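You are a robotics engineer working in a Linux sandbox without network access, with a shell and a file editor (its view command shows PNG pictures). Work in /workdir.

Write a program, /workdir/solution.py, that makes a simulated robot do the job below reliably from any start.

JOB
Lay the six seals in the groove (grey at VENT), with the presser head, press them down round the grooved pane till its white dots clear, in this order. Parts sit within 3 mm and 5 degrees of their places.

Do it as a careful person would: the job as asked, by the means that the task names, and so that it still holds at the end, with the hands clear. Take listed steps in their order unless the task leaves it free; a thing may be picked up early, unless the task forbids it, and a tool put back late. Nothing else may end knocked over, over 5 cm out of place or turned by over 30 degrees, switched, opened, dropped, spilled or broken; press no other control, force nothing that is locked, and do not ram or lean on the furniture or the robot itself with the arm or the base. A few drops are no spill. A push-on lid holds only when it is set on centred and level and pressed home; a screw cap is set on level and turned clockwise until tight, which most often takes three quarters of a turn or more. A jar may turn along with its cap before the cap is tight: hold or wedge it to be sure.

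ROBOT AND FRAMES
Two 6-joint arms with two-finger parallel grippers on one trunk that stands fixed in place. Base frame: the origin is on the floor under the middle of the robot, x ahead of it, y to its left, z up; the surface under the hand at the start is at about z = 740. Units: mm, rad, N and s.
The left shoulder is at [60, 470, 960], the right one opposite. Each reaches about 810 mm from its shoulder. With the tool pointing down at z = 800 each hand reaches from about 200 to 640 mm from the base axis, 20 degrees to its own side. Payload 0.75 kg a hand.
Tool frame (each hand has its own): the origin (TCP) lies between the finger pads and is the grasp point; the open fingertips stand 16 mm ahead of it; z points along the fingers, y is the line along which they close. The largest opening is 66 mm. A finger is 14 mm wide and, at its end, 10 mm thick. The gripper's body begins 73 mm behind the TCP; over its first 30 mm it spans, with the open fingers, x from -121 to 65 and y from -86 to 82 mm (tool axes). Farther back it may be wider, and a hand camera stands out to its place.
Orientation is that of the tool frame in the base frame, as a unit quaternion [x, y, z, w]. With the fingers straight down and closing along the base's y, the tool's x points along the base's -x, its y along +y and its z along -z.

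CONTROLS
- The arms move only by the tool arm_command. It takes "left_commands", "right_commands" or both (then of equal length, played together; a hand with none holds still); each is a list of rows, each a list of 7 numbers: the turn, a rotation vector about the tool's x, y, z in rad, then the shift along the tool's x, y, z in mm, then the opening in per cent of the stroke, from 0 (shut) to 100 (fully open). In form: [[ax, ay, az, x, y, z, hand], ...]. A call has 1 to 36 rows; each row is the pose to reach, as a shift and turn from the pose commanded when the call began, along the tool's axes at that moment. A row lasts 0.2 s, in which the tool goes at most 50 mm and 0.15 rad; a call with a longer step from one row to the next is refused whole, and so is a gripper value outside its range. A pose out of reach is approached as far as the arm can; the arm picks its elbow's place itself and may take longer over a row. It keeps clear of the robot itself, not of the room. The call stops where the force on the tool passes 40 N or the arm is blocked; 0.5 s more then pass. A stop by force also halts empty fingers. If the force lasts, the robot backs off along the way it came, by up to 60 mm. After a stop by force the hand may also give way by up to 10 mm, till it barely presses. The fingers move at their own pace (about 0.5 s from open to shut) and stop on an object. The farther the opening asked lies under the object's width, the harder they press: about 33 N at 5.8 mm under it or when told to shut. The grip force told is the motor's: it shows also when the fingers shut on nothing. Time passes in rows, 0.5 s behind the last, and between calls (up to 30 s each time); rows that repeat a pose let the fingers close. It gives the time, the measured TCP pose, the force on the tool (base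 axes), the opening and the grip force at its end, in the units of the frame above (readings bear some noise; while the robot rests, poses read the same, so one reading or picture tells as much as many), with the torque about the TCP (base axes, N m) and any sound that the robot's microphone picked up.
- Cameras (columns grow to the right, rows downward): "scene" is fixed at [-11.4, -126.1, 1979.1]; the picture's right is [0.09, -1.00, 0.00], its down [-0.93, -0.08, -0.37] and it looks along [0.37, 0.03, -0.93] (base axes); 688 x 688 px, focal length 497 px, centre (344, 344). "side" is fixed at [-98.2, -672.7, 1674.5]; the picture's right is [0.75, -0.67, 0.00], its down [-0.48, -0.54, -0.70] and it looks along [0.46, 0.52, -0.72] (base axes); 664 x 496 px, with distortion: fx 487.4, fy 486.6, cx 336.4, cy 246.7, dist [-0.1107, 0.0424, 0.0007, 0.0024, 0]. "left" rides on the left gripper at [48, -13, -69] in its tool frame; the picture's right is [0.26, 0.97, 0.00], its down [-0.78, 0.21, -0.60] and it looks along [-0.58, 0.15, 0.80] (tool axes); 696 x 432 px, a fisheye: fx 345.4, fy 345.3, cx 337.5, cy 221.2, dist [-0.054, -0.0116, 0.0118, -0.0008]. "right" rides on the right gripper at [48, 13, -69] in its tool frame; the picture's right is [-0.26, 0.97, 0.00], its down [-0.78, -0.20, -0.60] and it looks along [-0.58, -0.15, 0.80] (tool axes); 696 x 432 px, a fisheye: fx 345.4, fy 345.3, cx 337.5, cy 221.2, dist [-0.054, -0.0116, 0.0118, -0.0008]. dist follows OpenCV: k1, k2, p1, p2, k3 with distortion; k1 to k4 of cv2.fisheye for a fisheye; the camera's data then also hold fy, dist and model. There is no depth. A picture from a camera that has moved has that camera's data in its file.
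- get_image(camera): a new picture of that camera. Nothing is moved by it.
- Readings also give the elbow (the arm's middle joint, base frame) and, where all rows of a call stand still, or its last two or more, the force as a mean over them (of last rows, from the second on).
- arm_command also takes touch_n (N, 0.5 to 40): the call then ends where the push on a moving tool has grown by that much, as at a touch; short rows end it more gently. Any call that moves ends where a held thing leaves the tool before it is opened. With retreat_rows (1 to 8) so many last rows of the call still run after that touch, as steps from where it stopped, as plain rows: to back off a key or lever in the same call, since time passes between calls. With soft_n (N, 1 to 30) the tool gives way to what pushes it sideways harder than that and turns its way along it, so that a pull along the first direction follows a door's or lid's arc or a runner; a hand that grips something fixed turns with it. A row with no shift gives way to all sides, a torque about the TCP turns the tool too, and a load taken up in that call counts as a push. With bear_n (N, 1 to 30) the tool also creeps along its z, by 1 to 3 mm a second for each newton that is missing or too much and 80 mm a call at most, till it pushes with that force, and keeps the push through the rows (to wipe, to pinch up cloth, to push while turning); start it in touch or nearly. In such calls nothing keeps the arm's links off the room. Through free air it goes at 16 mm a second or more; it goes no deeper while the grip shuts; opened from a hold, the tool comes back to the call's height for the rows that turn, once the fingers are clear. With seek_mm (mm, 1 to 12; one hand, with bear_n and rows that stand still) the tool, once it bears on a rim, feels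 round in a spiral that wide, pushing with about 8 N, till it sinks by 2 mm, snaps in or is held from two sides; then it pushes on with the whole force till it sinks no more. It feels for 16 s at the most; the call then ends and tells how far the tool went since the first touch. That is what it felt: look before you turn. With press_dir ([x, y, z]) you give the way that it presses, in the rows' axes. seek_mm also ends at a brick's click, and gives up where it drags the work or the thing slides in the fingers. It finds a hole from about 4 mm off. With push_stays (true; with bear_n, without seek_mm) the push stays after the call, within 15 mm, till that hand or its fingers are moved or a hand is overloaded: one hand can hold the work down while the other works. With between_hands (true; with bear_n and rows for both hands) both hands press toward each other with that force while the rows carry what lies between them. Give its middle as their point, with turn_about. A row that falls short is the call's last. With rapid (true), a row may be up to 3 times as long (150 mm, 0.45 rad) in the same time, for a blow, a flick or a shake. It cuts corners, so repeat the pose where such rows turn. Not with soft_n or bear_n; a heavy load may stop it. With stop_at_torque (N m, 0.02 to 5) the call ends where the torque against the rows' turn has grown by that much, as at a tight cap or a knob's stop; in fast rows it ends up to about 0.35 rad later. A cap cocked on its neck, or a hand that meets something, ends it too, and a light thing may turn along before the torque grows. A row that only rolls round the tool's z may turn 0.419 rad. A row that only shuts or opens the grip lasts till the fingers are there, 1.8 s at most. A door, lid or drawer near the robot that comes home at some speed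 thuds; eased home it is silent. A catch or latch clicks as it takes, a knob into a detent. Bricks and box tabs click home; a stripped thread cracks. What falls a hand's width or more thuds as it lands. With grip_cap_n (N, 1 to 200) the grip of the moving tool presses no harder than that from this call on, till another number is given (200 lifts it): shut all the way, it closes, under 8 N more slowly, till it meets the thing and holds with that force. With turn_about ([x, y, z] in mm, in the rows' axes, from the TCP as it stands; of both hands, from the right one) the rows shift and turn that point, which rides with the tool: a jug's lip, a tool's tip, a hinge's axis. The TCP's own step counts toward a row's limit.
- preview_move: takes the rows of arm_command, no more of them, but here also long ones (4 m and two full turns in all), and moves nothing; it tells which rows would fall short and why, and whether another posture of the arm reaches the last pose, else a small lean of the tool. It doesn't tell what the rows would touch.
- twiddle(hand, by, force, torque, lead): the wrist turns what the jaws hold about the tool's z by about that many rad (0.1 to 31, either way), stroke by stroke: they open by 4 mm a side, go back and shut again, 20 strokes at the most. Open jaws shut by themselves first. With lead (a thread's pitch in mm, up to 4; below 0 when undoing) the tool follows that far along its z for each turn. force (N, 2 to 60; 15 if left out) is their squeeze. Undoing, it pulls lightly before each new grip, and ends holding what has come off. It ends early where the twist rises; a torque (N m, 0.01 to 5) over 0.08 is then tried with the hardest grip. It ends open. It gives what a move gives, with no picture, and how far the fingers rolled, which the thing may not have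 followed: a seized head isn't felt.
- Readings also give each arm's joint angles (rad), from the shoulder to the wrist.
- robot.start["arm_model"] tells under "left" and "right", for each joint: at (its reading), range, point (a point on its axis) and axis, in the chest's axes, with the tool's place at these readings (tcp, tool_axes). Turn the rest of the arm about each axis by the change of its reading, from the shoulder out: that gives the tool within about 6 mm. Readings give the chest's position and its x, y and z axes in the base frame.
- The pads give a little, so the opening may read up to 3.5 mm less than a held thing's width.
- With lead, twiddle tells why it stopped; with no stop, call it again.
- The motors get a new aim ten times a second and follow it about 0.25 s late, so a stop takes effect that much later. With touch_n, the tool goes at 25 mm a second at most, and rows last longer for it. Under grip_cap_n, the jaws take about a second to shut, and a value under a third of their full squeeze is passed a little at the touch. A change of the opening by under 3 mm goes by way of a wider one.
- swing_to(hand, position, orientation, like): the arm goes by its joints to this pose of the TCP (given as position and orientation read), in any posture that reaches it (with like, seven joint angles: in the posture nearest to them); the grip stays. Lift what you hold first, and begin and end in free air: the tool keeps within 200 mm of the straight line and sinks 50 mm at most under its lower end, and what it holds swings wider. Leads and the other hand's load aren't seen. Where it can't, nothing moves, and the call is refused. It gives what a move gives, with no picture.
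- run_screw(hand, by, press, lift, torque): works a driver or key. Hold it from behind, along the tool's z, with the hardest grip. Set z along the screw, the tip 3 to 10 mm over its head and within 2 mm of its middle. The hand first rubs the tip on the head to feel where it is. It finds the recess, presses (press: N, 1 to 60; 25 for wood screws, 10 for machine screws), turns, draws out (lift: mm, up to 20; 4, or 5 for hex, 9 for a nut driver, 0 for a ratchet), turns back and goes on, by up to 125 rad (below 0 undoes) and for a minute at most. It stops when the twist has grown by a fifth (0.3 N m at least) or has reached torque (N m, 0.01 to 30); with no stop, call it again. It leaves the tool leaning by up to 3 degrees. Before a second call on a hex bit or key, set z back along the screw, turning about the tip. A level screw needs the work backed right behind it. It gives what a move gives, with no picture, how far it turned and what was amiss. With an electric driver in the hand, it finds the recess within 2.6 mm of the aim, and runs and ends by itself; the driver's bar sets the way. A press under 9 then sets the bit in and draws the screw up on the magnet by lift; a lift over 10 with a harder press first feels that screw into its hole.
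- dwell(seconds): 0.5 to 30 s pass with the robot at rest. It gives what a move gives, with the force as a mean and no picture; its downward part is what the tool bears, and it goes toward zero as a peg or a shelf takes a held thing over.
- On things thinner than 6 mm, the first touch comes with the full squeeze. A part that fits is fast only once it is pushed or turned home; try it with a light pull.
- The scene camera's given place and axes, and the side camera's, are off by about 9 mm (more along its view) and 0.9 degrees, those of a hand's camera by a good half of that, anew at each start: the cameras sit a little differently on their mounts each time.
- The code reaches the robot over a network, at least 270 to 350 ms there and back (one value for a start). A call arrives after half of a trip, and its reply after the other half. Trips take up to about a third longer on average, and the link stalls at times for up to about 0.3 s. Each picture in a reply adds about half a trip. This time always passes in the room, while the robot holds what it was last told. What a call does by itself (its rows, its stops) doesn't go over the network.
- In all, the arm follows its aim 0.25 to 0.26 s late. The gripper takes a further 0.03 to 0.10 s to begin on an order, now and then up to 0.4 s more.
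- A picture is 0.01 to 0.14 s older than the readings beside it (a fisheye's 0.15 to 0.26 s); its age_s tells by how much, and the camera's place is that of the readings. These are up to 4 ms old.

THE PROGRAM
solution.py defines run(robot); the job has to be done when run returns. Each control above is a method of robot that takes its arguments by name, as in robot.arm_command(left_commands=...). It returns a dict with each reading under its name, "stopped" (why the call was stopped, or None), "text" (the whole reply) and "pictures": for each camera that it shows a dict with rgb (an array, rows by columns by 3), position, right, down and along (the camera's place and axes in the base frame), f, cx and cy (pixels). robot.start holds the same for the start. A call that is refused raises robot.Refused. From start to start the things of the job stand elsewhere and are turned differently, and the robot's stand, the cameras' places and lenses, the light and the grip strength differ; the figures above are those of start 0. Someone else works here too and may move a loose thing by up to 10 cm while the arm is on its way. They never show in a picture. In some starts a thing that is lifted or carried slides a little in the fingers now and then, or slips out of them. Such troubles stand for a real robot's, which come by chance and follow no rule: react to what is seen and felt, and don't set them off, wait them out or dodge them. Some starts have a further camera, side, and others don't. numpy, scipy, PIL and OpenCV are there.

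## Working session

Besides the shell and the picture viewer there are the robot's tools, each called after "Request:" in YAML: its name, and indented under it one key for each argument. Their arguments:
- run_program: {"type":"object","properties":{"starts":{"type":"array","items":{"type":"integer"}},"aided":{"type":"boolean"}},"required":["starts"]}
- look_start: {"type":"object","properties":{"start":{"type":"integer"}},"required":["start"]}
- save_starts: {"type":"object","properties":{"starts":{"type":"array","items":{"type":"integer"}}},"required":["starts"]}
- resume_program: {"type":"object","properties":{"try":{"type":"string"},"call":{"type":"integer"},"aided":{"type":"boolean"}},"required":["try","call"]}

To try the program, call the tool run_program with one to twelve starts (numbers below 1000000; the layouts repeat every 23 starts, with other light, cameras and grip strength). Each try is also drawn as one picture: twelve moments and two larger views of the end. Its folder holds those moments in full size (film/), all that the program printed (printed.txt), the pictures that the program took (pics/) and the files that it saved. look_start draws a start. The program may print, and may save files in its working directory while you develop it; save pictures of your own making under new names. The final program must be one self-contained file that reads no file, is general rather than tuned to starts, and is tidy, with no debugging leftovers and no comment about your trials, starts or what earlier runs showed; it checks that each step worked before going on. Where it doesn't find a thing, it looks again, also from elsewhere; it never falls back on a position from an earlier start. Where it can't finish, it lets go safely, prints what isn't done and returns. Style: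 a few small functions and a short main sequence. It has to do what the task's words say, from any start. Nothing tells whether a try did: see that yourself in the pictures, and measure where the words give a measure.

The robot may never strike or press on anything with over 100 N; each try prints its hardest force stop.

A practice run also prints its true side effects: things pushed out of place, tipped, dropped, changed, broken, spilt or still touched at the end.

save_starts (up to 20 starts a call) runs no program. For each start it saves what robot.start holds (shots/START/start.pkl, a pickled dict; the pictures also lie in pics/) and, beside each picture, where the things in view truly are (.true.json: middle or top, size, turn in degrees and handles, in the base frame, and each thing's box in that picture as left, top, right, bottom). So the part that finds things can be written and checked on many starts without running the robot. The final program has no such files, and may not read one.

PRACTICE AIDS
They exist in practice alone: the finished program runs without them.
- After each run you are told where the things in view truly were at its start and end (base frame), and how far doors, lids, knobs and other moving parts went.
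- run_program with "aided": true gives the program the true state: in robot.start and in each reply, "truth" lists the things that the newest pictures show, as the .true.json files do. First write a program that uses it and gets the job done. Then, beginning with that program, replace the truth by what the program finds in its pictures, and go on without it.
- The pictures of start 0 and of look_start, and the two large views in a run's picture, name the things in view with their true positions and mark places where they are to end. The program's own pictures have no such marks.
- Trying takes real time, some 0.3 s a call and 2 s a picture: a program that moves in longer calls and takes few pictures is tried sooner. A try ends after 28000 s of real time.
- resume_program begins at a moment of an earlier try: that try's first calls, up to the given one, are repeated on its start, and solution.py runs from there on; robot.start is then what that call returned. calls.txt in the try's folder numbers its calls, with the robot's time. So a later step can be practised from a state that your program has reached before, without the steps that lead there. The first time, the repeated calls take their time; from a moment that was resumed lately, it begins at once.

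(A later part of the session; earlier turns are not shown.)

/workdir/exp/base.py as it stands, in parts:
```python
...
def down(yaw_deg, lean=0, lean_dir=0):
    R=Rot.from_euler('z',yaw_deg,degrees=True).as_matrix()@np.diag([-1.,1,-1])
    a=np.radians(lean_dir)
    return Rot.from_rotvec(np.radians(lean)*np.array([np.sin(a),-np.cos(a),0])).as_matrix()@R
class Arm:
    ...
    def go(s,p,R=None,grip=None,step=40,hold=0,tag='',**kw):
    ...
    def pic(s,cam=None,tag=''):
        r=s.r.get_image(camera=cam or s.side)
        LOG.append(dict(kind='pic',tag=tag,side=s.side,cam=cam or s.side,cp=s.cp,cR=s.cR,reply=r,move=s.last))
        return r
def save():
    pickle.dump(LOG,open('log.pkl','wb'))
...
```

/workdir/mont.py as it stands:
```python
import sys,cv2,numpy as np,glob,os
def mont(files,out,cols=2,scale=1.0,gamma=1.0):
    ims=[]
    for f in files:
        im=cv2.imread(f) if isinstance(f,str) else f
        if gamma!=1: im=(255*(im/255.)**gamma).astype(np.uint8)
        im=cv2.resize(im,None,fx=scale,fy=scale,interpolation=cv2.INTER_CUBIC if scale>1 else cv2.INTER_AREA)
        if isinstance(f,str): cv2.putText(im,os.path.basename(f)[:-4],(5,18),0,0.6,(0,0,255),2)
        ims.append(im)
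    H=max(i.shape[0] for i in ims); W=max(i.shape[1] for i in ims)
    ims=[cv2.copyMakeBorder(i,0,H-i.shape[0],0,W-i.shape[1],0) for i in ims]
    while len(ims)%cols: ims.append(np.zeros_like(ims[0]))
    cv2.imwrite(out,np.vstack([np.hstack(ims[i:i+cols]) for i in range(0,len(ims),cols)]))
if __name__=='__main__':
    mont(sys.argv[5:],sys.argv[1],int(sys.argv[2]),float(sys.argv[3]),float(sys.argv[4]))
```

View /workdir/v/a.png

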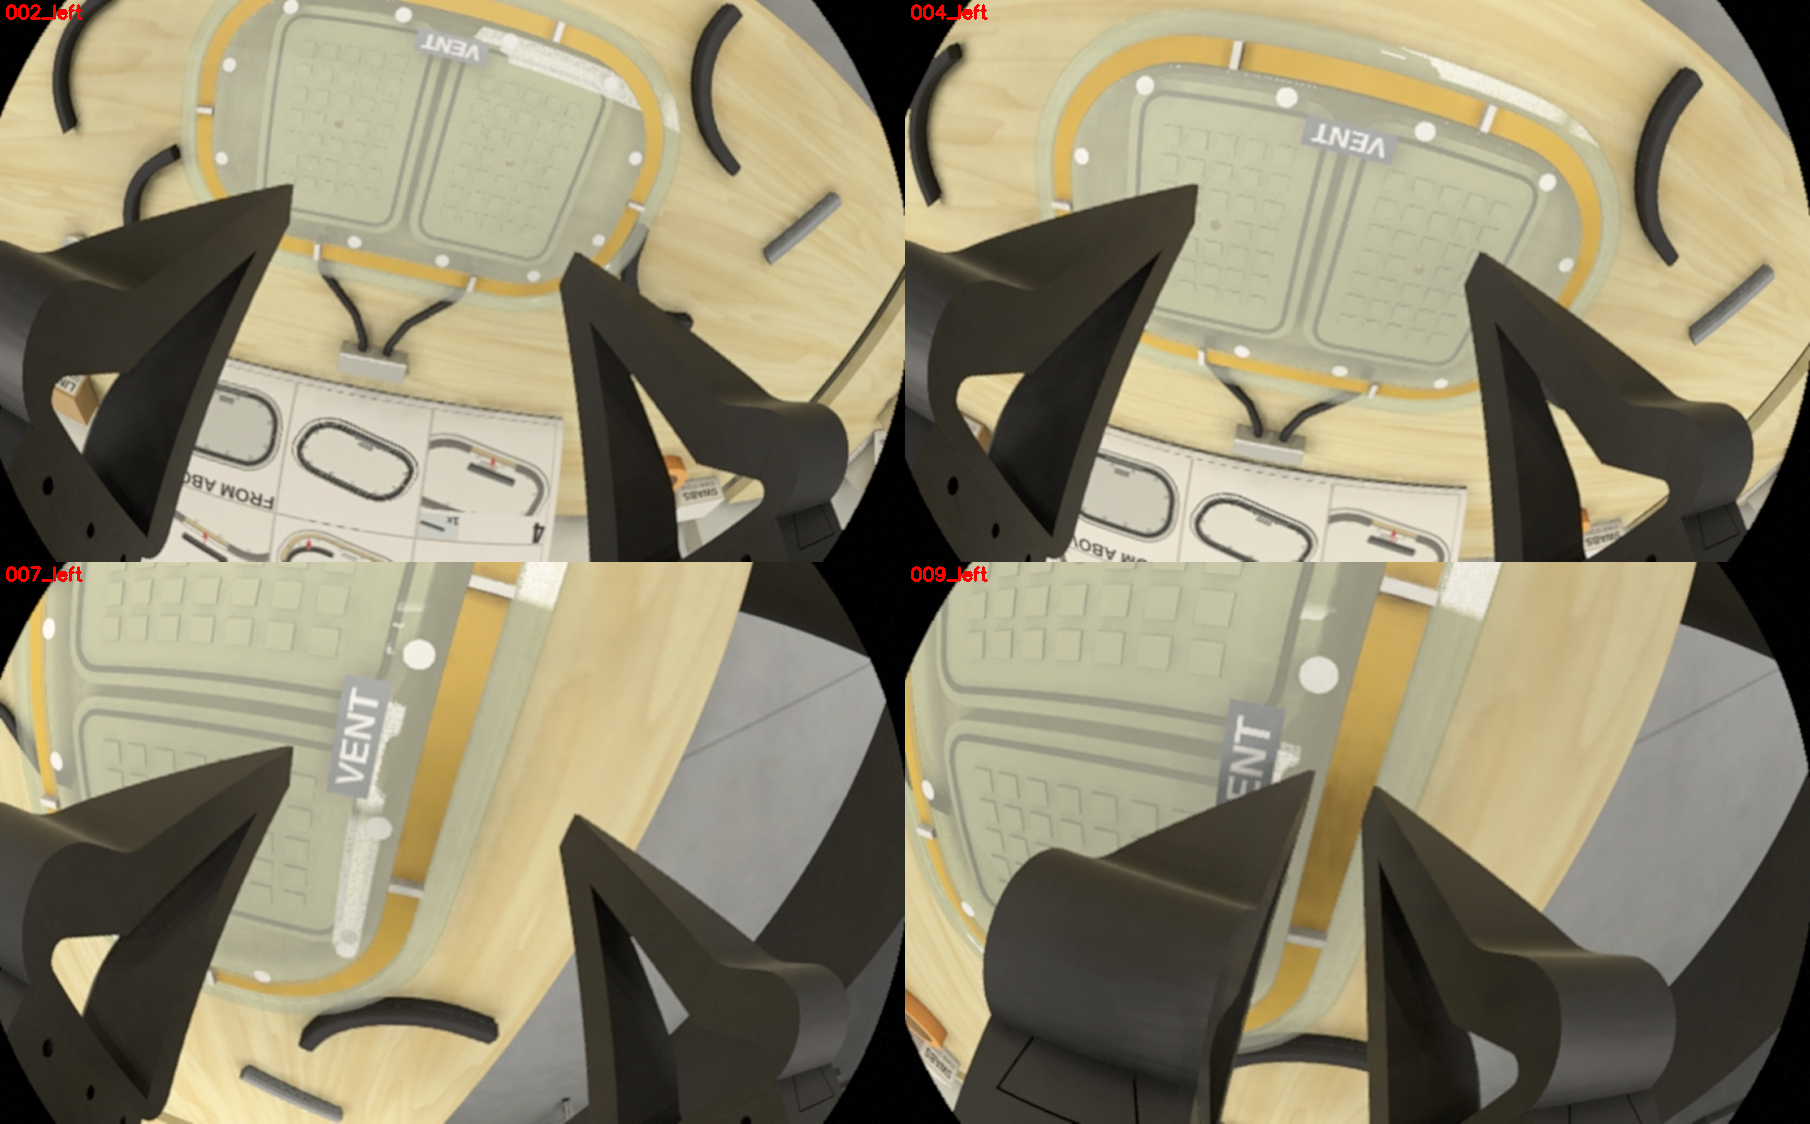

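View /workdir/v/b.png

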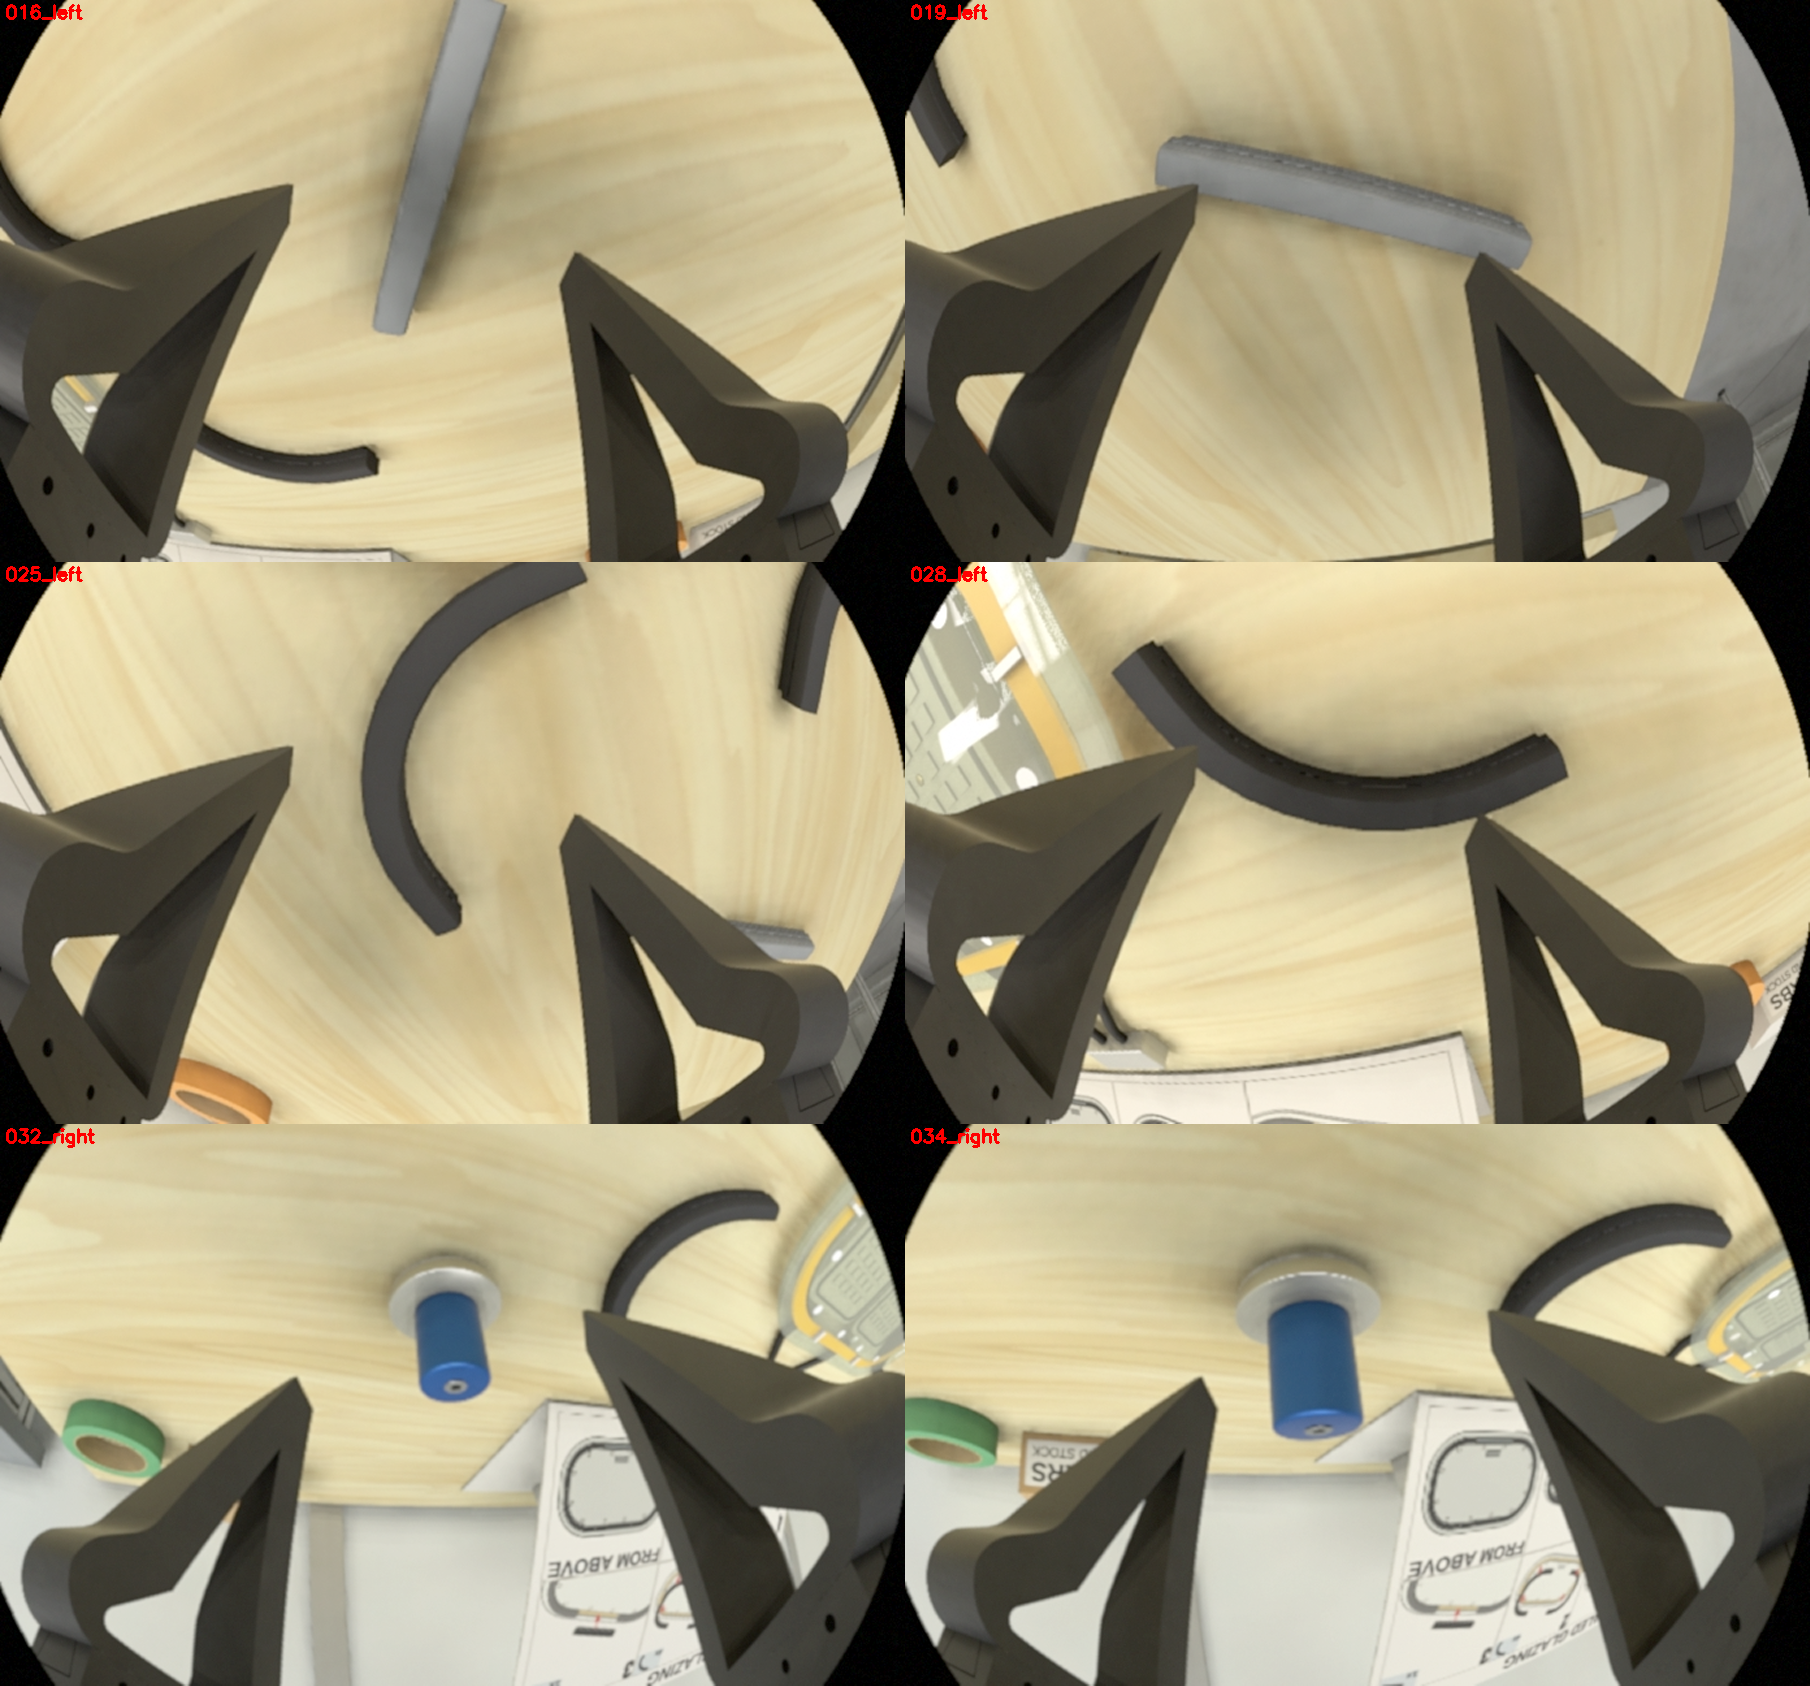

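```bash
cd /workdir; cat > camlib.py <<'EOF'
import numpy as np, cv2, pickle
from scipy.spatial.transform import Rotation as Rot
from scipy.optimize import least_squares
np.set_printoptions(precision=2, suppress=True, linewidth=200)
class Cam:
    def __init__(s,p):
        s.rgb=p['rgb']; s.p=np.array(p['position'],float)
        R=np.array([p['right'],p['down'],p['along']],float).T
        u,_,v=np.linalg.svd(R); s.R=u@v
        s.f=np.array([p['f'],p.get('fy',p['f'])]); s.c=np.array([p['cx'],p['cy']],float)
        s.model=p.get('model'); s.k=p.get('dist')
    def proj(s,X,p=None,R=None):
        p=s.p if p is None else p; R=s.R if R is None else R
        Q=(np.asarray(X,float)-p)@R
        if s.model=='fisheye':
            r=np.hypot(Q[...,0],Q[...,1])+1e-9; t=np.arctan2(r,Q[...,2]); t2=t*t; k=s.k
            d=t*(1+t2*(k[0]+t2*(k[1]+t2*(k[2]+t2*k[3]))))
            xy=Q[...,:2]*(d/r)[...,None]
        else:
            xy=Q[...,:2]/Q[...,2:]
            if s.model=='radial':
                k=s.k;x,y=xy[...,0],xy[...,1];r2=x*x+y*y;m=1+r2*(k[0]+r2*(k[1]+r2*k[4]))
                xy=np.stack([x*m+2*k[2]*x*y+k[3]*(r2+2*x*x),y*m+k[2]*(r2+2*y*y)+2*k[3]*x*y],-1)
        return xy*s.f+s.c
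    def ray(s,uv):
        xy=(np.asarray(uv,float)-s.c)/s.f
        if s.model=='fisheye':
            d=np.linalg.norm(xy,axis=-1)+1e-12;t=d.copy();k=s.k
            for _ in range(12):
                t2=t*t;t=d/(1+t2*(k[0]+t2*(k[1]+t2*(k[2]+t2*k[3]))))
            return np.concatenate([xy*(np.sin(t)/d)[...,None],np.cos(t)[...,None]],-1)
        v=np.concatenate([xy,np.ones_like(xy[...,:1])],-1); return v/np.linalg.norm(v,axis=-1,keepdims=True)
    def hit(s,uv,z):
        d=s.ray(uv)@s.R.T; return s.p+d*((z-s.p[2])/d[...,2])[...,None]
    def ortho(s,cx,cy,z,hx,hy,res):
        xs=cx+hx-np.arange(int(2*hx/res))*res; ys=cy+hy-np.arange(int(2*hy/res))*res
        X=np.stack([*np.meshgrid(xs,ys,indexing='ij'),np.full((len(xs),len(ys)),z)],-1)
        uv=s.proj(X).astype(np.float32)
        return cv2.remap(s.rgb,uv[...,0],uv[...,1],cv2.INTER_CUBIC)
def pics(run):
    L=pickle.load(open(run+'/log.pkl','rb'))
    out=[]
    for e in L:
        if e['kind']=='pic':
            c=Cam(e['reply']['pictures'][e['cam']]); c.e=e; out.append(c)
    return out
EOF
python3 -c "
from camlib import *
from mont import mont
C=pics('runs/004_start1')
print([c.e['reply']['pictures'][c.e['cam']]['age_s'] for c in C])
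mont([c.ortho(449,260,770,140,200,0.5)[:,:,::-1] for c in [C[0],C[1],C[4],C[-1]]],'v/a.png',2)
"
```

```text
[0.209, 0.189, 0.194, 0.18, 0.191, 0.188, 0.194, 0.202, 0.194, 0.186, 0.188, 0.176, 0.168, 0.056]
```

View /workdir/v/a.png

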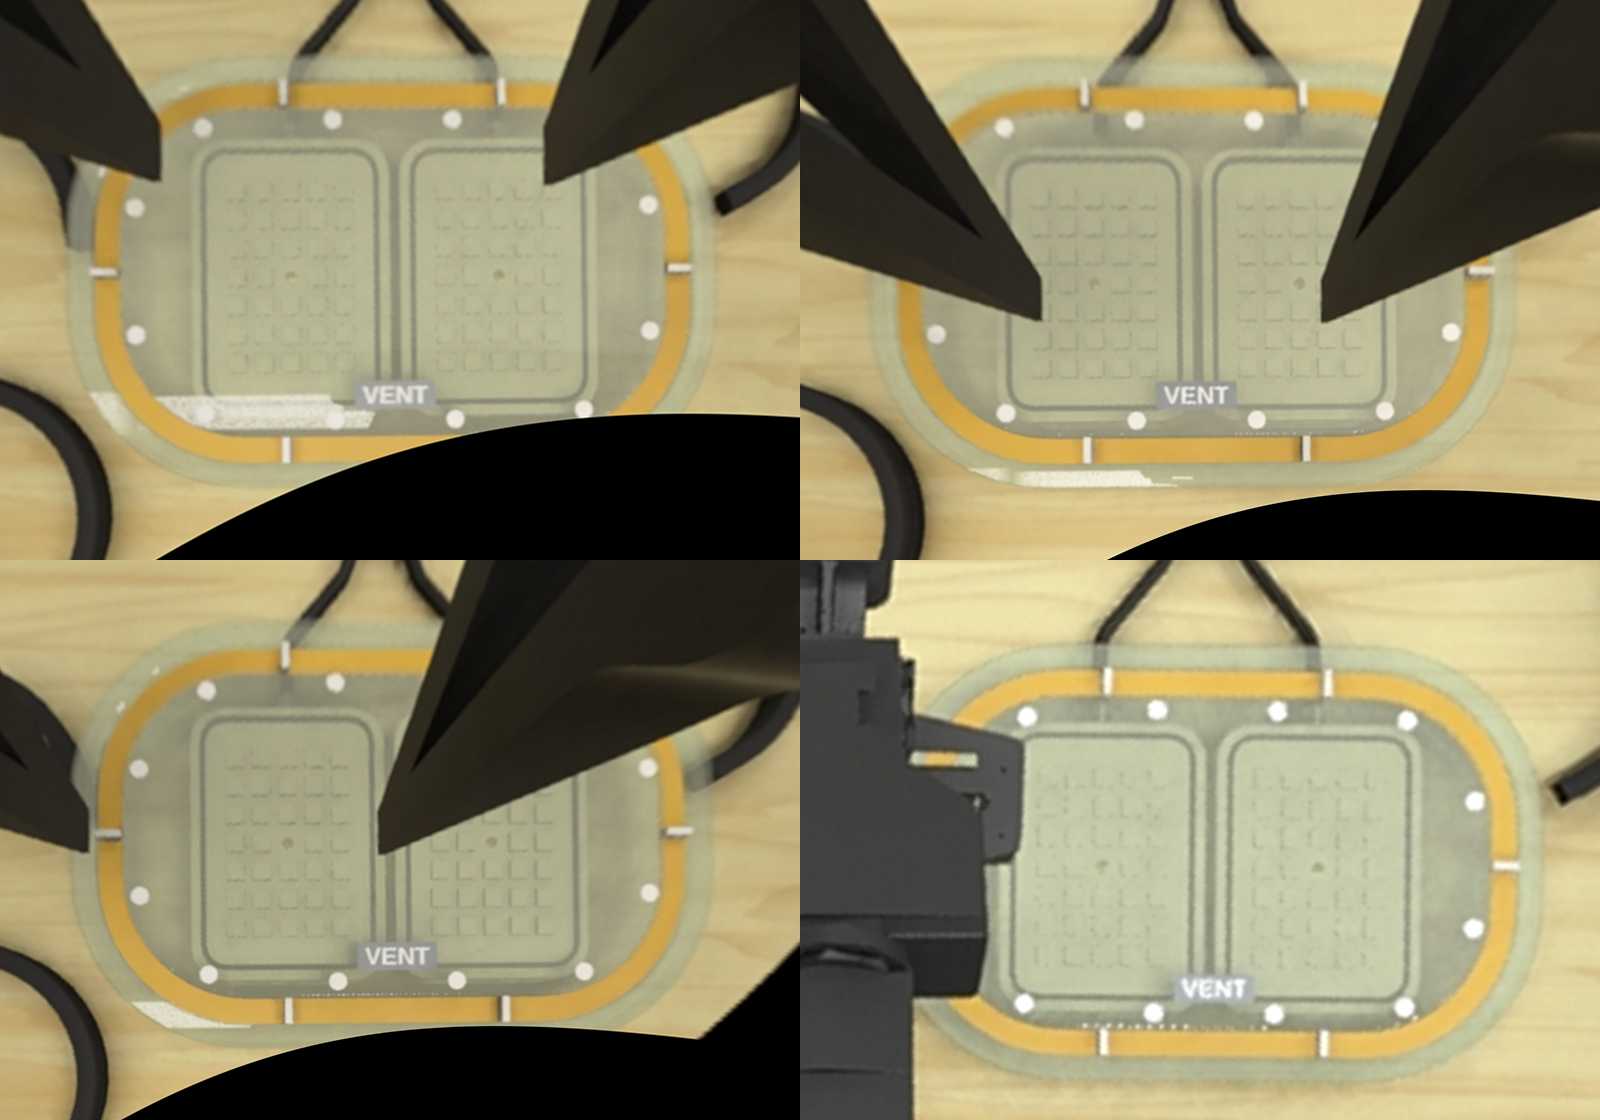

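```bash
cd /workdir; cat > kin.py <<'EOF'
import numpy as np
from scipy.spatial.transform import Rotation as Rot
J=[0,1,3,4,5,6]
class Kin:
    def __init__(s,start,side):
        m=start['arm_model'][side]
        s.at=np.array(m['at'])[J]; s.lim=np.array(m['range'])[J]
        s.pt=np.array(m['point'])[J]+[0,0,960.]; s.ax=np.array(m['axis'])[J]; s.ax/=np.linalg.norm(s.ax,axis=1)[:,None]
        s.tcp=np.array(m['tcp'])+[0,0,960.]; u,_,v=np.linalg.svd(np.array(m['tool_axes']).T); s.R0=u@v
    def fk(s,q,jac=False):
        R=np.eye(3); t=np.zeros(3); P=[];A=[]
        for i in range(6):
            P.append(R@s.pt[i]+t); A.append(R@s.ax[i])
            Ri=Rot.from_rotvec(s.ax[i]*(q[i]-s.at[i])).as_matrix()
            t=t+R@(s.pt[i]-Ri@s.pt[i]); R=R@Ri
        p=R@s.tcp+t
        if jac:
            P=np.array(P);A=np.array(A)
            return p,R@s.R0,np.vstack([np.cross(A,p-P).T,A.T])
        return p,R@s.R0
    def ik(s,p,R,q):
        q=np.array(q,float)
        for _ in range(30):
            p0,R0,Jm=s.fk(q,True)
            e=np.r_[p-p0,Rot.from_matrix(R@R0.T).as_rotvec()]
            d=np.linalg.solve(Jm,e); q+=d/max(1,np.abs(d).max()/0.3)
            if np.abs(d).max()<1e-6: break
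        return q
EOF
python3 -c "
from camlib import *
from kin import *
st=pickle.load(open('shots/1/start.pkl','rb'))
L=pickle.load(open('runs/004_start1/log.pkl','rb'))
K={s:Kin(st,s) for s in ('left','right')}
prev={s:K[s].at for s in K}
for e in L:
    if e['kind']=='move':
        s=e['side'];r=e['reply'];q=np.array(r[s+'_joint angles'])[J]
        p,R=K[s].fk(q)
        qc=K[s].ik(e['cp'],e['cR'],q)
        print(s,'fkerr',p-r[s+'_position'],np.degrees(Rot.from_matrix(R@Rot.from_quat(r[s+'_orientation']).as_matrix().T).as_rotvec()),'dq',(q-prev[s]),'lag mrad',np.round((qc-q)*1000))
        prev[s]=q
"
```

```text
left fkerr [-0.06  0.07  0.41] [-0.1   0.03  0.05] dq [ 0.04  0.32 -0.21 -0.   -0.1   0.04] lag mrad [  4.  12.  -6.   0. -14.   3.]
left fkerr [ 0.34  0.21 -0.14] [-0.05 -0.01  0.05] dq [ 0.05  0.01  0.24  0.   -0.26  0.05] lag mrad [  2.  -1.  17.   1. -14.   1.]
left fkerr [ 0.31  0.27 -0.01] [0.03 0.01 0.1 ] dq [ 0.03  0.07  0.14 -0.   -0.22  1.6 ] lag mrad [ 4. 10.  6.  4. -8.  2.]
left fkerr [ 0.09  0.45 -0.04] [0.07 0.02 0.11] dq [ 0.    0.06  0.02  0.   -0.08 -0.  ] lag mrad [ 4. 11.  3.  1. -4.  4.]
left fkerr [0.29 0.31 0.03] [0.04 0.04 0.05] dq [-0.21 -0.18 -0.1  -0.    0.32 -1.77] lag mrad [ -5. -23.  -6.   2.   1. -15.]
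left fkerr [0.28 0.32 0.35] [ 0.02 -0.07 -0.03] dq [-0.77  0.06  0.03  0.02 -0.11 -1.36] lag mrad [ -4.  13. -11. -15.  -5.  -2.]
left fkerr [-0.06 -0.17 -0.03] [-0.03  0.   -0.04] dq [-0.    0.16  0.03  0.   -0.19 -0.01] lag mrad [ -1.  10.  11. -17. -19.  10.]
left fkerr [ 0.08 -0.09  0.06] [ 0.04  0.1  -0.11] dq [ 0.    0.01  0.01  0.   -0.02  1.56] lag mrad [ -2.   1.   4. -18.  -2.  17.]
left fkerr [-0.14  0.2  -0.26] [ 0.02  0.01 -0.05] dq [-0.   -0.13 -0.04 -0.    0.2  -1.55] lag mrad [  3. -27. -12. -15.   9.   0.]
left fkerr [0.27 0.45 0.32] [-0.06  0.04  0.07] dq [ 0.37  0.2  -0.39  0.    0.16  1.88] lag mrad [  9.   6.  -9. -13.   3.  18.]
left fkerr [ 0.18  0.09 -0.35] [0.1  0.02 0.07] dq [ 0.    0.12  0.03 -0.   -0.16  0.01] lag mrad [  5.   7.   9. -11. -11.  12.]
left fkerr [ 0.4  -0.03  0.6 ] [-0.04 -0.02  0.01] dq [ 0.01  0.01  0.   -0.   -0.   -1.56] lag mrad [  0.   2.   8. -10.  -8.   1.]
left fkerr [0.1  0.06 0.04] [-0.02 -0.03  0.07] dq [-0.   -0.58  0.33  0.    0.26  0.61] lag mrad [  2. -25.  10.  -9.   6.  16.]
right fkerr [ 0.43 -0.38 -0.09] [ 0.09 -0.03 -0.1 ] dq [-0.42  0.24  0.28 -0.02 -0.96 -0.93] lag mrad [  1.  12.  -4. -11. -12.   6.]
right fkerr [ 0.07 -0.09 -0.59] [ 0.02 -0.    0.1 ] dq [ 0.    0.08  0.09 -0.02 -0.35 -0.07] lag mrad [ -4.  17.  -1. -22.  -9.  12.]
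```

```bash
cd /workdir; cat > exp/e2.py <<'EOF'
def run(robot):
    L=Arm(robot,'left'); R=Arm(robot,'right')
    T=robot.start['truth']
    c=np.array([t for t in T if t['name']=='grooved pane'][0]['centre'])*[1,1,0]
    try:
        L.go(c+[-60,0,900],down(0),tag='view'); L.pic(tag='view')
        for (dx,dy,yaw) in [(-70,125,-45),(70,125,45),(90,0,-90),(70,-125,-45),(-70,-125,45),(-90,0,90),(-90,0,-90),(-70,125,135),(70,-125,135),(-70,-125,-135)]:
            if np.abs(yaw-np.degrees(np.arctan2(-L.cR[1,0],-L.cR[0,0])))>170: L.go(c+[0,0,860],down(0),tag='via')
            L.go(c+[dx,dy,860],down(yaw),tag='view'); L.pic(tag='view')
            L.go(c+[dx,dy,810],down(yaw),tag='view'); L.pic(tag='view')
        p=c+[-50,0,830]
        L.go(p,down(0),tag='view')
        for k in range(3):
            L.last=robot.dwell(seconds=2); print('dwell',L.last['left_position'],L.last['left_joint angles'])
        for ax in range(3):
            for sg,n in((1,6),(-1,12),(1,6)):
                for i in range(n):
                    p=p+sg*2.5*np.eye(3)[ax]
                    L.go(p,tag='step%d'%ax)
                    if i%2==1: L.pic(tag='step%d'%ax)
    finally:
        save()
EOF
cat exp/base.py exp/e2.py > solution.py
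```

```text
(no output)
```

Request:
run_program:
  starts: [11,14,16]
  aided: true

```text
start 11: the program ran to its end; ended at 171 s after 157 calls; force stops 0; side effects: none; picture: runs/005_start11/film.png
truly, at the start (base frame, mm): corner seal middle [427.0, 47.0, 748.0], turned -124.0 degrees; corner seal middle [516.0, 595.0, 748.0], turned 138.0 degrees; corner seal middle [327.0, 550.0, 748.0], turned 0.0 degrees; corner seal middle [342.0, 115.0, 748.0], turned -166.0 degrees; straight seal middle [303.0, -103.0, 748.0], turned 95.0 degrees; vent seal middle [420.0, 588.0, 748.0], turned 141.0 degrees; presser head middle [552.0, -87.0, 769.0], turned -143.0 degrees; grooved pane middle [378.0, 331.0, 766.0], turned -90.0 degrees; seal leaflet middle [722.0, 314.0, 873.0], turned -93.0 degrees
truly, at the end (base frame, mm): corner seal middle [427.0, 47.0, 748.0], turned -124.0 degrees; corner seal middle [516.0, 595.0, 748.0], turned 138.0 degrees; corner seal middle [327.0, 550.0, 748.0], turned 0.0 degrees; corner seal middle [342.0, 115.0, 748.0], turned -166.0 degrees; straight seal middle [303.0, -103.0, 748.0], turned 95.0 degrees; vent seal middle [420.0, 588.0, 748.0], turned 141.0 degrees; presser head middle [552.0, -87.0, 769.0], turned -143.0 degrees; grooved pane middle [378.0, 331.0, 766.0], turned -90.0 degrees; seal leaflet middle [722.0, 314.0, 873.0], turned -93.0 degrees
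.1 None []
step2 left t 146.7 cmd [328.  331.  842.5] err [-3.1  1.1 -6. ] rot [ 0.46  1.03 -0.11] F [1.3, -0.5, -7.0] w 65.8 0.0 None []
step2 left t 147.7 cmd [328. 331. 845.] err [-3.8  1.3 -6.6] rot [ 0.57  1.15 -0.11] F [-1.2, -0.4, -8.3] w 65.8 0.0 None []
step2 left t 149.3 cmd [328.  331.  842.5] err [-3.   1.1 -3.6] rot [ 0.46  0.92 -0.11] F [1.6, -1.3, -3.7] w 65.8 0.1 None []
step2 left t 150.3 cmd [328. 331. 840.] err [-1.2  0.3 -0.9] rot [ 0.23  0.46 -0.11] F [-0.9, 0.2, -1.0] w 65.8 0.0 None []
step2 left t 151.8 cmd [328.  331.  837.5] err [ 0.7 -0.7  1.4] rot [ 0.   -0.11 -0.11] F [1.1, -0.8, 1.4] w 65.8 0.1 None []
step2 left t 152.9 cmd [328. 331. 835.] err [ 1.9 -1.2  4. ] rot [-0.23 -0.46 -0.11] F [-3.7, -0.2, 3.5] w 65.8 0.1 None []
step2 left t 154.4 cmd [328.  331.  832.5] err [ 2.8 -1.6  4.8] rot [-0.34 -0.57 -0.11] F [-1.5, -0.3, 3.4] w 65.8 0.0 None []
step2 left t 155.4 cmd [328. 331. 830.] err [ 3.8 -2.3  5.6] rot [-0.46 -0.8  -0.11] F [1.4, -1.8, 4.9] w 65.8 0.0 None []
step2 left t 156.9 cmd [328.  331.  827.5] err [ 3.9 -2.1  5.7] rot [-0.34 -0.69 -0.11] F [1.6, -1.7, 5.3] w 65.8 0.0 None []
step2 left t 158.0 cmd [328. 331. 825.] err [ 4.3 -2.   5.6] rot [-0.46 -0.8  -0.11] F [2.3, -1.8, 5.1] w 65.8 0.1 None []
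step2 left t 159.5 cmd [328.  331.  822.5] err [ 3.6 -1.9  5.3] rot [-0.46 -0.8  -0.11] F [1.3, -1.4, 4.4] w 65.8 0.1 None []
step2 left t 160.6 cmd [328. 331. 820.] err [ 3.8 -2.1  5.8] rot [-0.46 -0.8  -0.11] F [2.0, -0.1, 5.3] w 65.8 0.1 None []
step2 left t 162.1 cmd [328.  331.  817.5] err [ 4.3 -2.3  5.1] rot [-0.46 -0.8  -0.11] F [3.2, -1.5, 5.5] w 65.8 0.1 None []
step2 left t 163.2 cmd [328. 331. 815.] err [ 4.  -2.3  5.7] rot [-0.46 -0.8  -0.11] F [1.1, -1.1, 4.9] w 65.8 0.1 None []
step2 left t 164.7 cmd [328.  331.  817.5] err [ 3.4 -2.1  2.3] rot [-0.34 -0.69 -0.11] F [1.5, -0.9, 1.0] w 65.8 0.1 None []
step2 left t 165.7 cmd [328. 331. 820.] err [ 1.7 -1.3 -0.4] rot [-0.11 -0.23 -0.11] F [-0.4, 0.5, -2.0] w 65.8 0.0 None []
step2 left t 167.2 cmd [328.  331.  822.5] err [ 0.5 -0.5 -2.7] rot [0.11 0.23 0.  ] F [0.0, 1.1, -3.5] w 65.8 0.0 None []
step2 left t 168.3 cmd [328. 331. 825.] err [-1.4  0.6 -4.8] rot [0.34 0.69 0.  ] F [0.2, -1.1, -6.0] w 65.8 0.1 None []
step2 left t 169.8 cmd [328.  331.  827.5] err [-1.5  0.7 -6.9] rot [0.34 0.8  0.  ] F [3.1, -2.5, -6.0] w 65.8 0.0 None []
step2 left t 170.8 cmd [328. 331. 830.] err [-1.9  0.7 -6.9] rot [0.46 0.8  0.  ] F [3.6, -1.2, -7.1] w 65.8 0.0 None []

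start 14: the program ran to its end; ended at 178 s after 157 calls; force stops 0; side effects: none; picture: runs/005_start14/film.png
truly, at the start (base frame, mm): corner seal middle [526.0, 65.0, 748.0], turned -21.0 degrees; corner seal middle [499.0, 647.0, 748.0], turned 158.0 degrees; corner seal middle [444.0, 507.0, 748.0], turned -26.0 degrees; corner seal middle [354.0, 121.0, 748.0], turned 55.0 degrees; straight seal middle [368.0, -118.0, 748.0], turned 45.0 degrees; vent seal middle [367.0, 634.0, 748.0], turned 116.0 degrees; presser head middle [473.0, -44.0, 769.0], turned 119.0 degrees; grooved pane middle [449.0, 331.0, 766.0], turned -90.0 degrees; seal leaflet middle [797.0, 331.0, 873.0], turned -90.0 degrees
truly, at the end (base frame, mm): corner seal middle [526.0, 65.0, 748.0], turned -21.0 degrees; corner seal middle [499.0, 647.0, 748.0], turned 158.0 degrees; corner seal middle [444.0, 507.0, 748.0], turned -26.0 degrees; corner seal middle [354.0, 121.0, 748.0], turned 55.0 degrees; straight seal middle [368.0, -118.0, 748.0], turned 45.0 degrees; vent seal middle [367.0, 634.0, 748.0], turned 116.0 degrees; presser head middle [473.0, -44.0, 769.0], turned 119.0 degrees; grooved pane middle [449.0, 331.0, 766.0], turned -90.0 degrees; seal leaflet middle [797.0, 331.0, 873.0], turned -90.0 degrees
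step2 left t 151.8 cmd [399.  331.  842.5] err [-2.6  1.5 -8.8] rot [ 0.57  1.15 -0.34] F [3.3, -1.6, -6.5] w 65.9 0.0 None []
step2 left t 152.9 cmd [399. 331. 845.] err [-3.7  1.7 -9.1] rot [ 0.69  1.38 -0.34] F [-1.5, 0.2, -7.6] w 65.9 0.0 None []
step2 left t 154.5 cmd [399.  331.  842.5] err [-3.5  1.8 -6.3] rot [ 0.57  1.38 -0.34] F [2.3, -0.9, -3.1] w 65.9 0.0 None []
step2 left t 155.6 cmd [399. 331. 840.] err [-1.7  1.  -3.6] rot [ 0.46  0.92 -0.34] F [2.3, -1.1, -1.1] w 65.9 0.0 None []
step2 left t 157.2 cmd [399.  331.  837.5] err [-0.2  0.3 -0.9] rot [ 0.34  0.46 -0.34] F [2.7, -1.2, 0.6] w 65.9 0.0 None []
step2 left t 158.2 cmd [399. 331. 835.] err [ 0.7 -0.1  1.4] rot [ 0.11  0.11 -0.34] F [3.9, -1.6, 2.7] w 65.9 0.0 None []
step2 left t 159.8 cmd [399.  331.  832.5] err [ 1.8 -0.6  3.6] rot [ 0.   -0.23 -0.34] F [2.9, -1.3, 3.7] w 65.9 0.0 None []
step2 left t 160.9 cmd [399. 331. 830.] err [ 2.6 -1.   5.8] rot [-0.11 -0.46 -0.34] F [2.1, -1.1, 4.3] w 65.9 0.0 None []
step2 left t 162.5 cmd [399.  331.  827.5] err [ 3.5 -1.2  6.9] rot [-0.23 -0.69 -0.34] F [2.7, -1.0, 5.1] w 65.9 0.0 None []
step2 left t 163.6 cmd [399. 331. 825.] err [ 3.2 -1.2  6.7] rot [-0.23 -0.69 -0.34] F [2.8, -0.8, 4.7] w 65.9 0.0 None []
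step2 left t 165.2 cmd [399.  331.  822.5] err [ 3.  -1.2  6.6] rot [-0.23 -0.69 -0.34] F [2.2, -0.8, 6.0] w 65.9 0.2 None []
step2 left t 166.3 cmd [399. 331. 820.] err [ 2.9 -1.   5.9] rot [-0.11 -0.46 -0.34] F [-0.4, -0.1, 5.0] w 65.9 0.0 None []
step2 left t 167.9 cmd [399.  331.  817.5] err [ 3.1 -1.2  6.2] rot [-0.23 -0.69 -0.34] F [2.2, -2.5, 5.2] w 65.9 0.2 None []
step2 left t 169.0 cmd [399. 331. 815.] err [ 3.  -1.   5.7] rot [-0.11 -0.46 -0.34] F [0.1, 0.3, 4.2] w 65.9 0.1 None []
step2 left t 170.6 cmd [399.  331.  817.5] err [ 2.8 -0.8  3. ] rot [-0.11 -0.46 -0.34] F [-0.4, -0.4, 1.6] w 65.9 0.1 None []
step2 left t 171.6 cmd [399. 331. 820.] err [ 1.7 -0.4  0.5] rot [ 0.   -0.23 -0.34] F [0.9, -1.0, -0.5] w 65.9 0.0 None []
step2 left t 173.3 cmd [399.  331.  822.5] err [ 0.   0.4 -2. ] rot [ 0.23  0.23 -0.34] F [2.2, -0.3, -1.6] w 65.9 0.0 None []
step2 left t 174.3 cmd [399. 331. 825.] err [-1.4  0.8 -4.3] rot [ 0.34  0.57 -0.34] F [0.7, -1.6, -4.7] w 65.9 0.1 None []
step2 left t 175.9 cmd [399.  331.  827.5] err [-2.3  1.3 -6.5] rot [ 0.46  0.92 -0.34] F [2.2, -1.5, -5.3] w 65.9 0.1 None []
step2 left t 177.0 cmd [399. 331. 830.] err [-3.3  1.8 -8.8] rot [ 0.57  1.15 -0.34] F [1.4, -0.1, -7.1] w 65.9 0.0 None []

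start 16: the program ran to its end; ended at 175 s after 157 calls; force stops 0; side effects: none; picture: runs/005_start16/film.png
truly, at the start (base frame, mm): corner seal middle [541.0, -10.0, 748.0], turned -171.0 degrees; corner seal middle [444.0, 419.0, 748.0], turned -173.0 degrees; corner seal middle [324.0, 481.0, 748.0], turned 53.0 degrees; corner seal middle [282.0, 80.0, 748.0], turned 98.0 degrees; straight seal middle [337.0, -56.0, 748.0], turned -10.0 degrees; vent seal middle [296.0, 654.0, 748.0], turned -142.0 degrees; presser head middle [570.0, -165.0, 769.0], turned 81.0 degrees; grooved pane middle [413.0, 225.0, 766.0], turned -90.0 degrees
truly, at the end (base frame, mm): corner seal middle [541.0, -10.0, 748.0], turned -171.0 degrees; corner seal middle [444.0, 419.0, 748.0], turned -173.0 degrees; corner seal middle [324.0, 481.0, 748.0], turned 53.0 degrees; corner seal middle [282.0, 80.0, 748.0], turned 98.0 degrees; straight seal middle [337.0, -56.0, 748.0], turned -10.0 degrees; vent seal middle [296.0, 654.0, 748.0], turned -142.0 degrees; presser head middle [570.0, -165.0, 769.0], turned 81.0 degrees; grooved pane middle [413.0, 225.0, 766.0], turned -90.0 degrees; seal leaflet middle [762.0, 225.0, 873.0], turned -90.0 degrees
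2] w 66.0 0.0 None []
step2 left t 149.7 cmd [363.  225.  842.5] err [ -3.5   1.3 -10.6] rot [0.8  1.26 0.11] F [0.7, -1.3, -7.0] w 66.0 0.1 None []
step2 left t 150.7 cmd [363. 225. 845.] err [ -3.6   1.4 -11.1] rot [0.8  1.26 0.11] F [0.2, -1.1, -7.6] w 66.0 0.0 None []
step2 left t 152.3 cmd [363.  225.  842.5] err [-3.2  1.2 -7.9] rot [0.8  1.26 0.11] F [1.6, -1.0, -4.8] w 66.0 0.0 None []
step2 left t 153.4 cmd [363. 225. 840.] err [-2.3  0.6 -5.1] rot [0.57 1.03 0.11] F [3.0, -2.6, -2.1] w 66.0 0.1 None []
step2 left t 154.9 cmd [363.  225.  837.5] err [-1.  -0.4 -2.6] rot [0.34 0.57 0.11] F [4.4, -3.4, 0.2] w 66.0 0.1 None []
step2 left t 155.9 cmd [363. 225. 835.] err [-0.3 -0.8 -0.1] rot [0.11 0.46 0.11] F [2.8, -2.3, 1.5] w 66.0 0.0 None []
step2 left t 157.5 cmd [363.  225.  832.5] err [ 1.  -1.7  2.3] rot [-0.23  0.    0.11] F [1.8, -1.0, 2.9] w 66.0 0.0 None []
step2 left t 158.5 cmd [363. 225. 830.] err [ 1.6 -2.4  4.6] rot [-0.46 -0.23  0.11] F [2.0, -2.4, 4.2] w 66.0 0.0 None []
step2 left t 160.1 cmd [363.  225.  827.5] err [ 1.5 -2.2  5.8] rot [-0.46 -0.34  0.11] F [1.0, -1.6, 4.3] w 66.0 0.1 None []
step2 left t 161.2 cmd [363. 225. 825.] err [ 1.4 -2.1  5.9] rot [-0.46 -0.34  0.11] F [-0.5, -1.2, 4.7] w 66.0 0.1 None []
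step2 left t 162.8 cmd [363.  225.  822.5] err [ 1.6 -2.2  6. ] rot [-0.46 -0.34  0.11] F [0.5, -0.9, 5.3] w 66.0 0.0 None []
step2 left t 163.9 cmd [363. 225. 820.] err [ 1.5 -1.8  6.1] rot [-0.34 -0.34  0.11] F [-0.8, 0.2, 4.6] w 66.0 0.0 None []
step2 left t 165.4 cmd [363.  225.  817.5] err [ 1.9 -2.1  6.2] rot [-0.46 -0.34  0.11] F [-0.1, -0.5, 5.0] w 66.0 0.1 None []
step2 left t 166.5 cmd [363. 225. 815.] err [ 2.  -2.2  6.1] rot [-0.46 -0.34  0.11] F [1.0, -1.0, 5.5] w 66.0 0.1 None []
step2 left t 168.1 cmd [363.  225.  817.5] err [ 1.7 -2.   3.2] rot [-0.46 -0.34  0.11] F [-0.2, 0.3, 0.7] w 66.0 0.0 None []
step2 left t 169.1 cmd [363. 225. 820.] err [ 0.9 -1.3  0.5] rot [-0.34 -0.11  0.11] F [-0.6, -0.1, -1.2] w 66.0 0.1 None []
step2 left t 170.7 cmd [363.  225.  822.5] err [-0.4 -0.4 -2.1] rot [0.   0.34 0.11] F [-2.2, 2.2, -3.0] w 66.0 0.1 None []
step2 left t 171.8 cmd [363. 225. 825.] err [-1.6  0.3 -4.3] rot [0.23 0.57 0.11] F [-3.3, 2.1, -3.2] w 66.0 0.1 None []
step2 left t 173.3 cmd [363.  225.  827.5] err [-2.2  0.9 -6.5] rot [0.34 0.8  0.11] F [-3.3, 1.7, -5.0] w 66.0 0.0 None []
step2 left t 174.4 cmd [363. 225. 830.] err [-2.7  1.4 -8.8] rot [0.57 1.03 0.11] F [2.2, -1.3, -6.2] w 66.0 0.2 None []
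```

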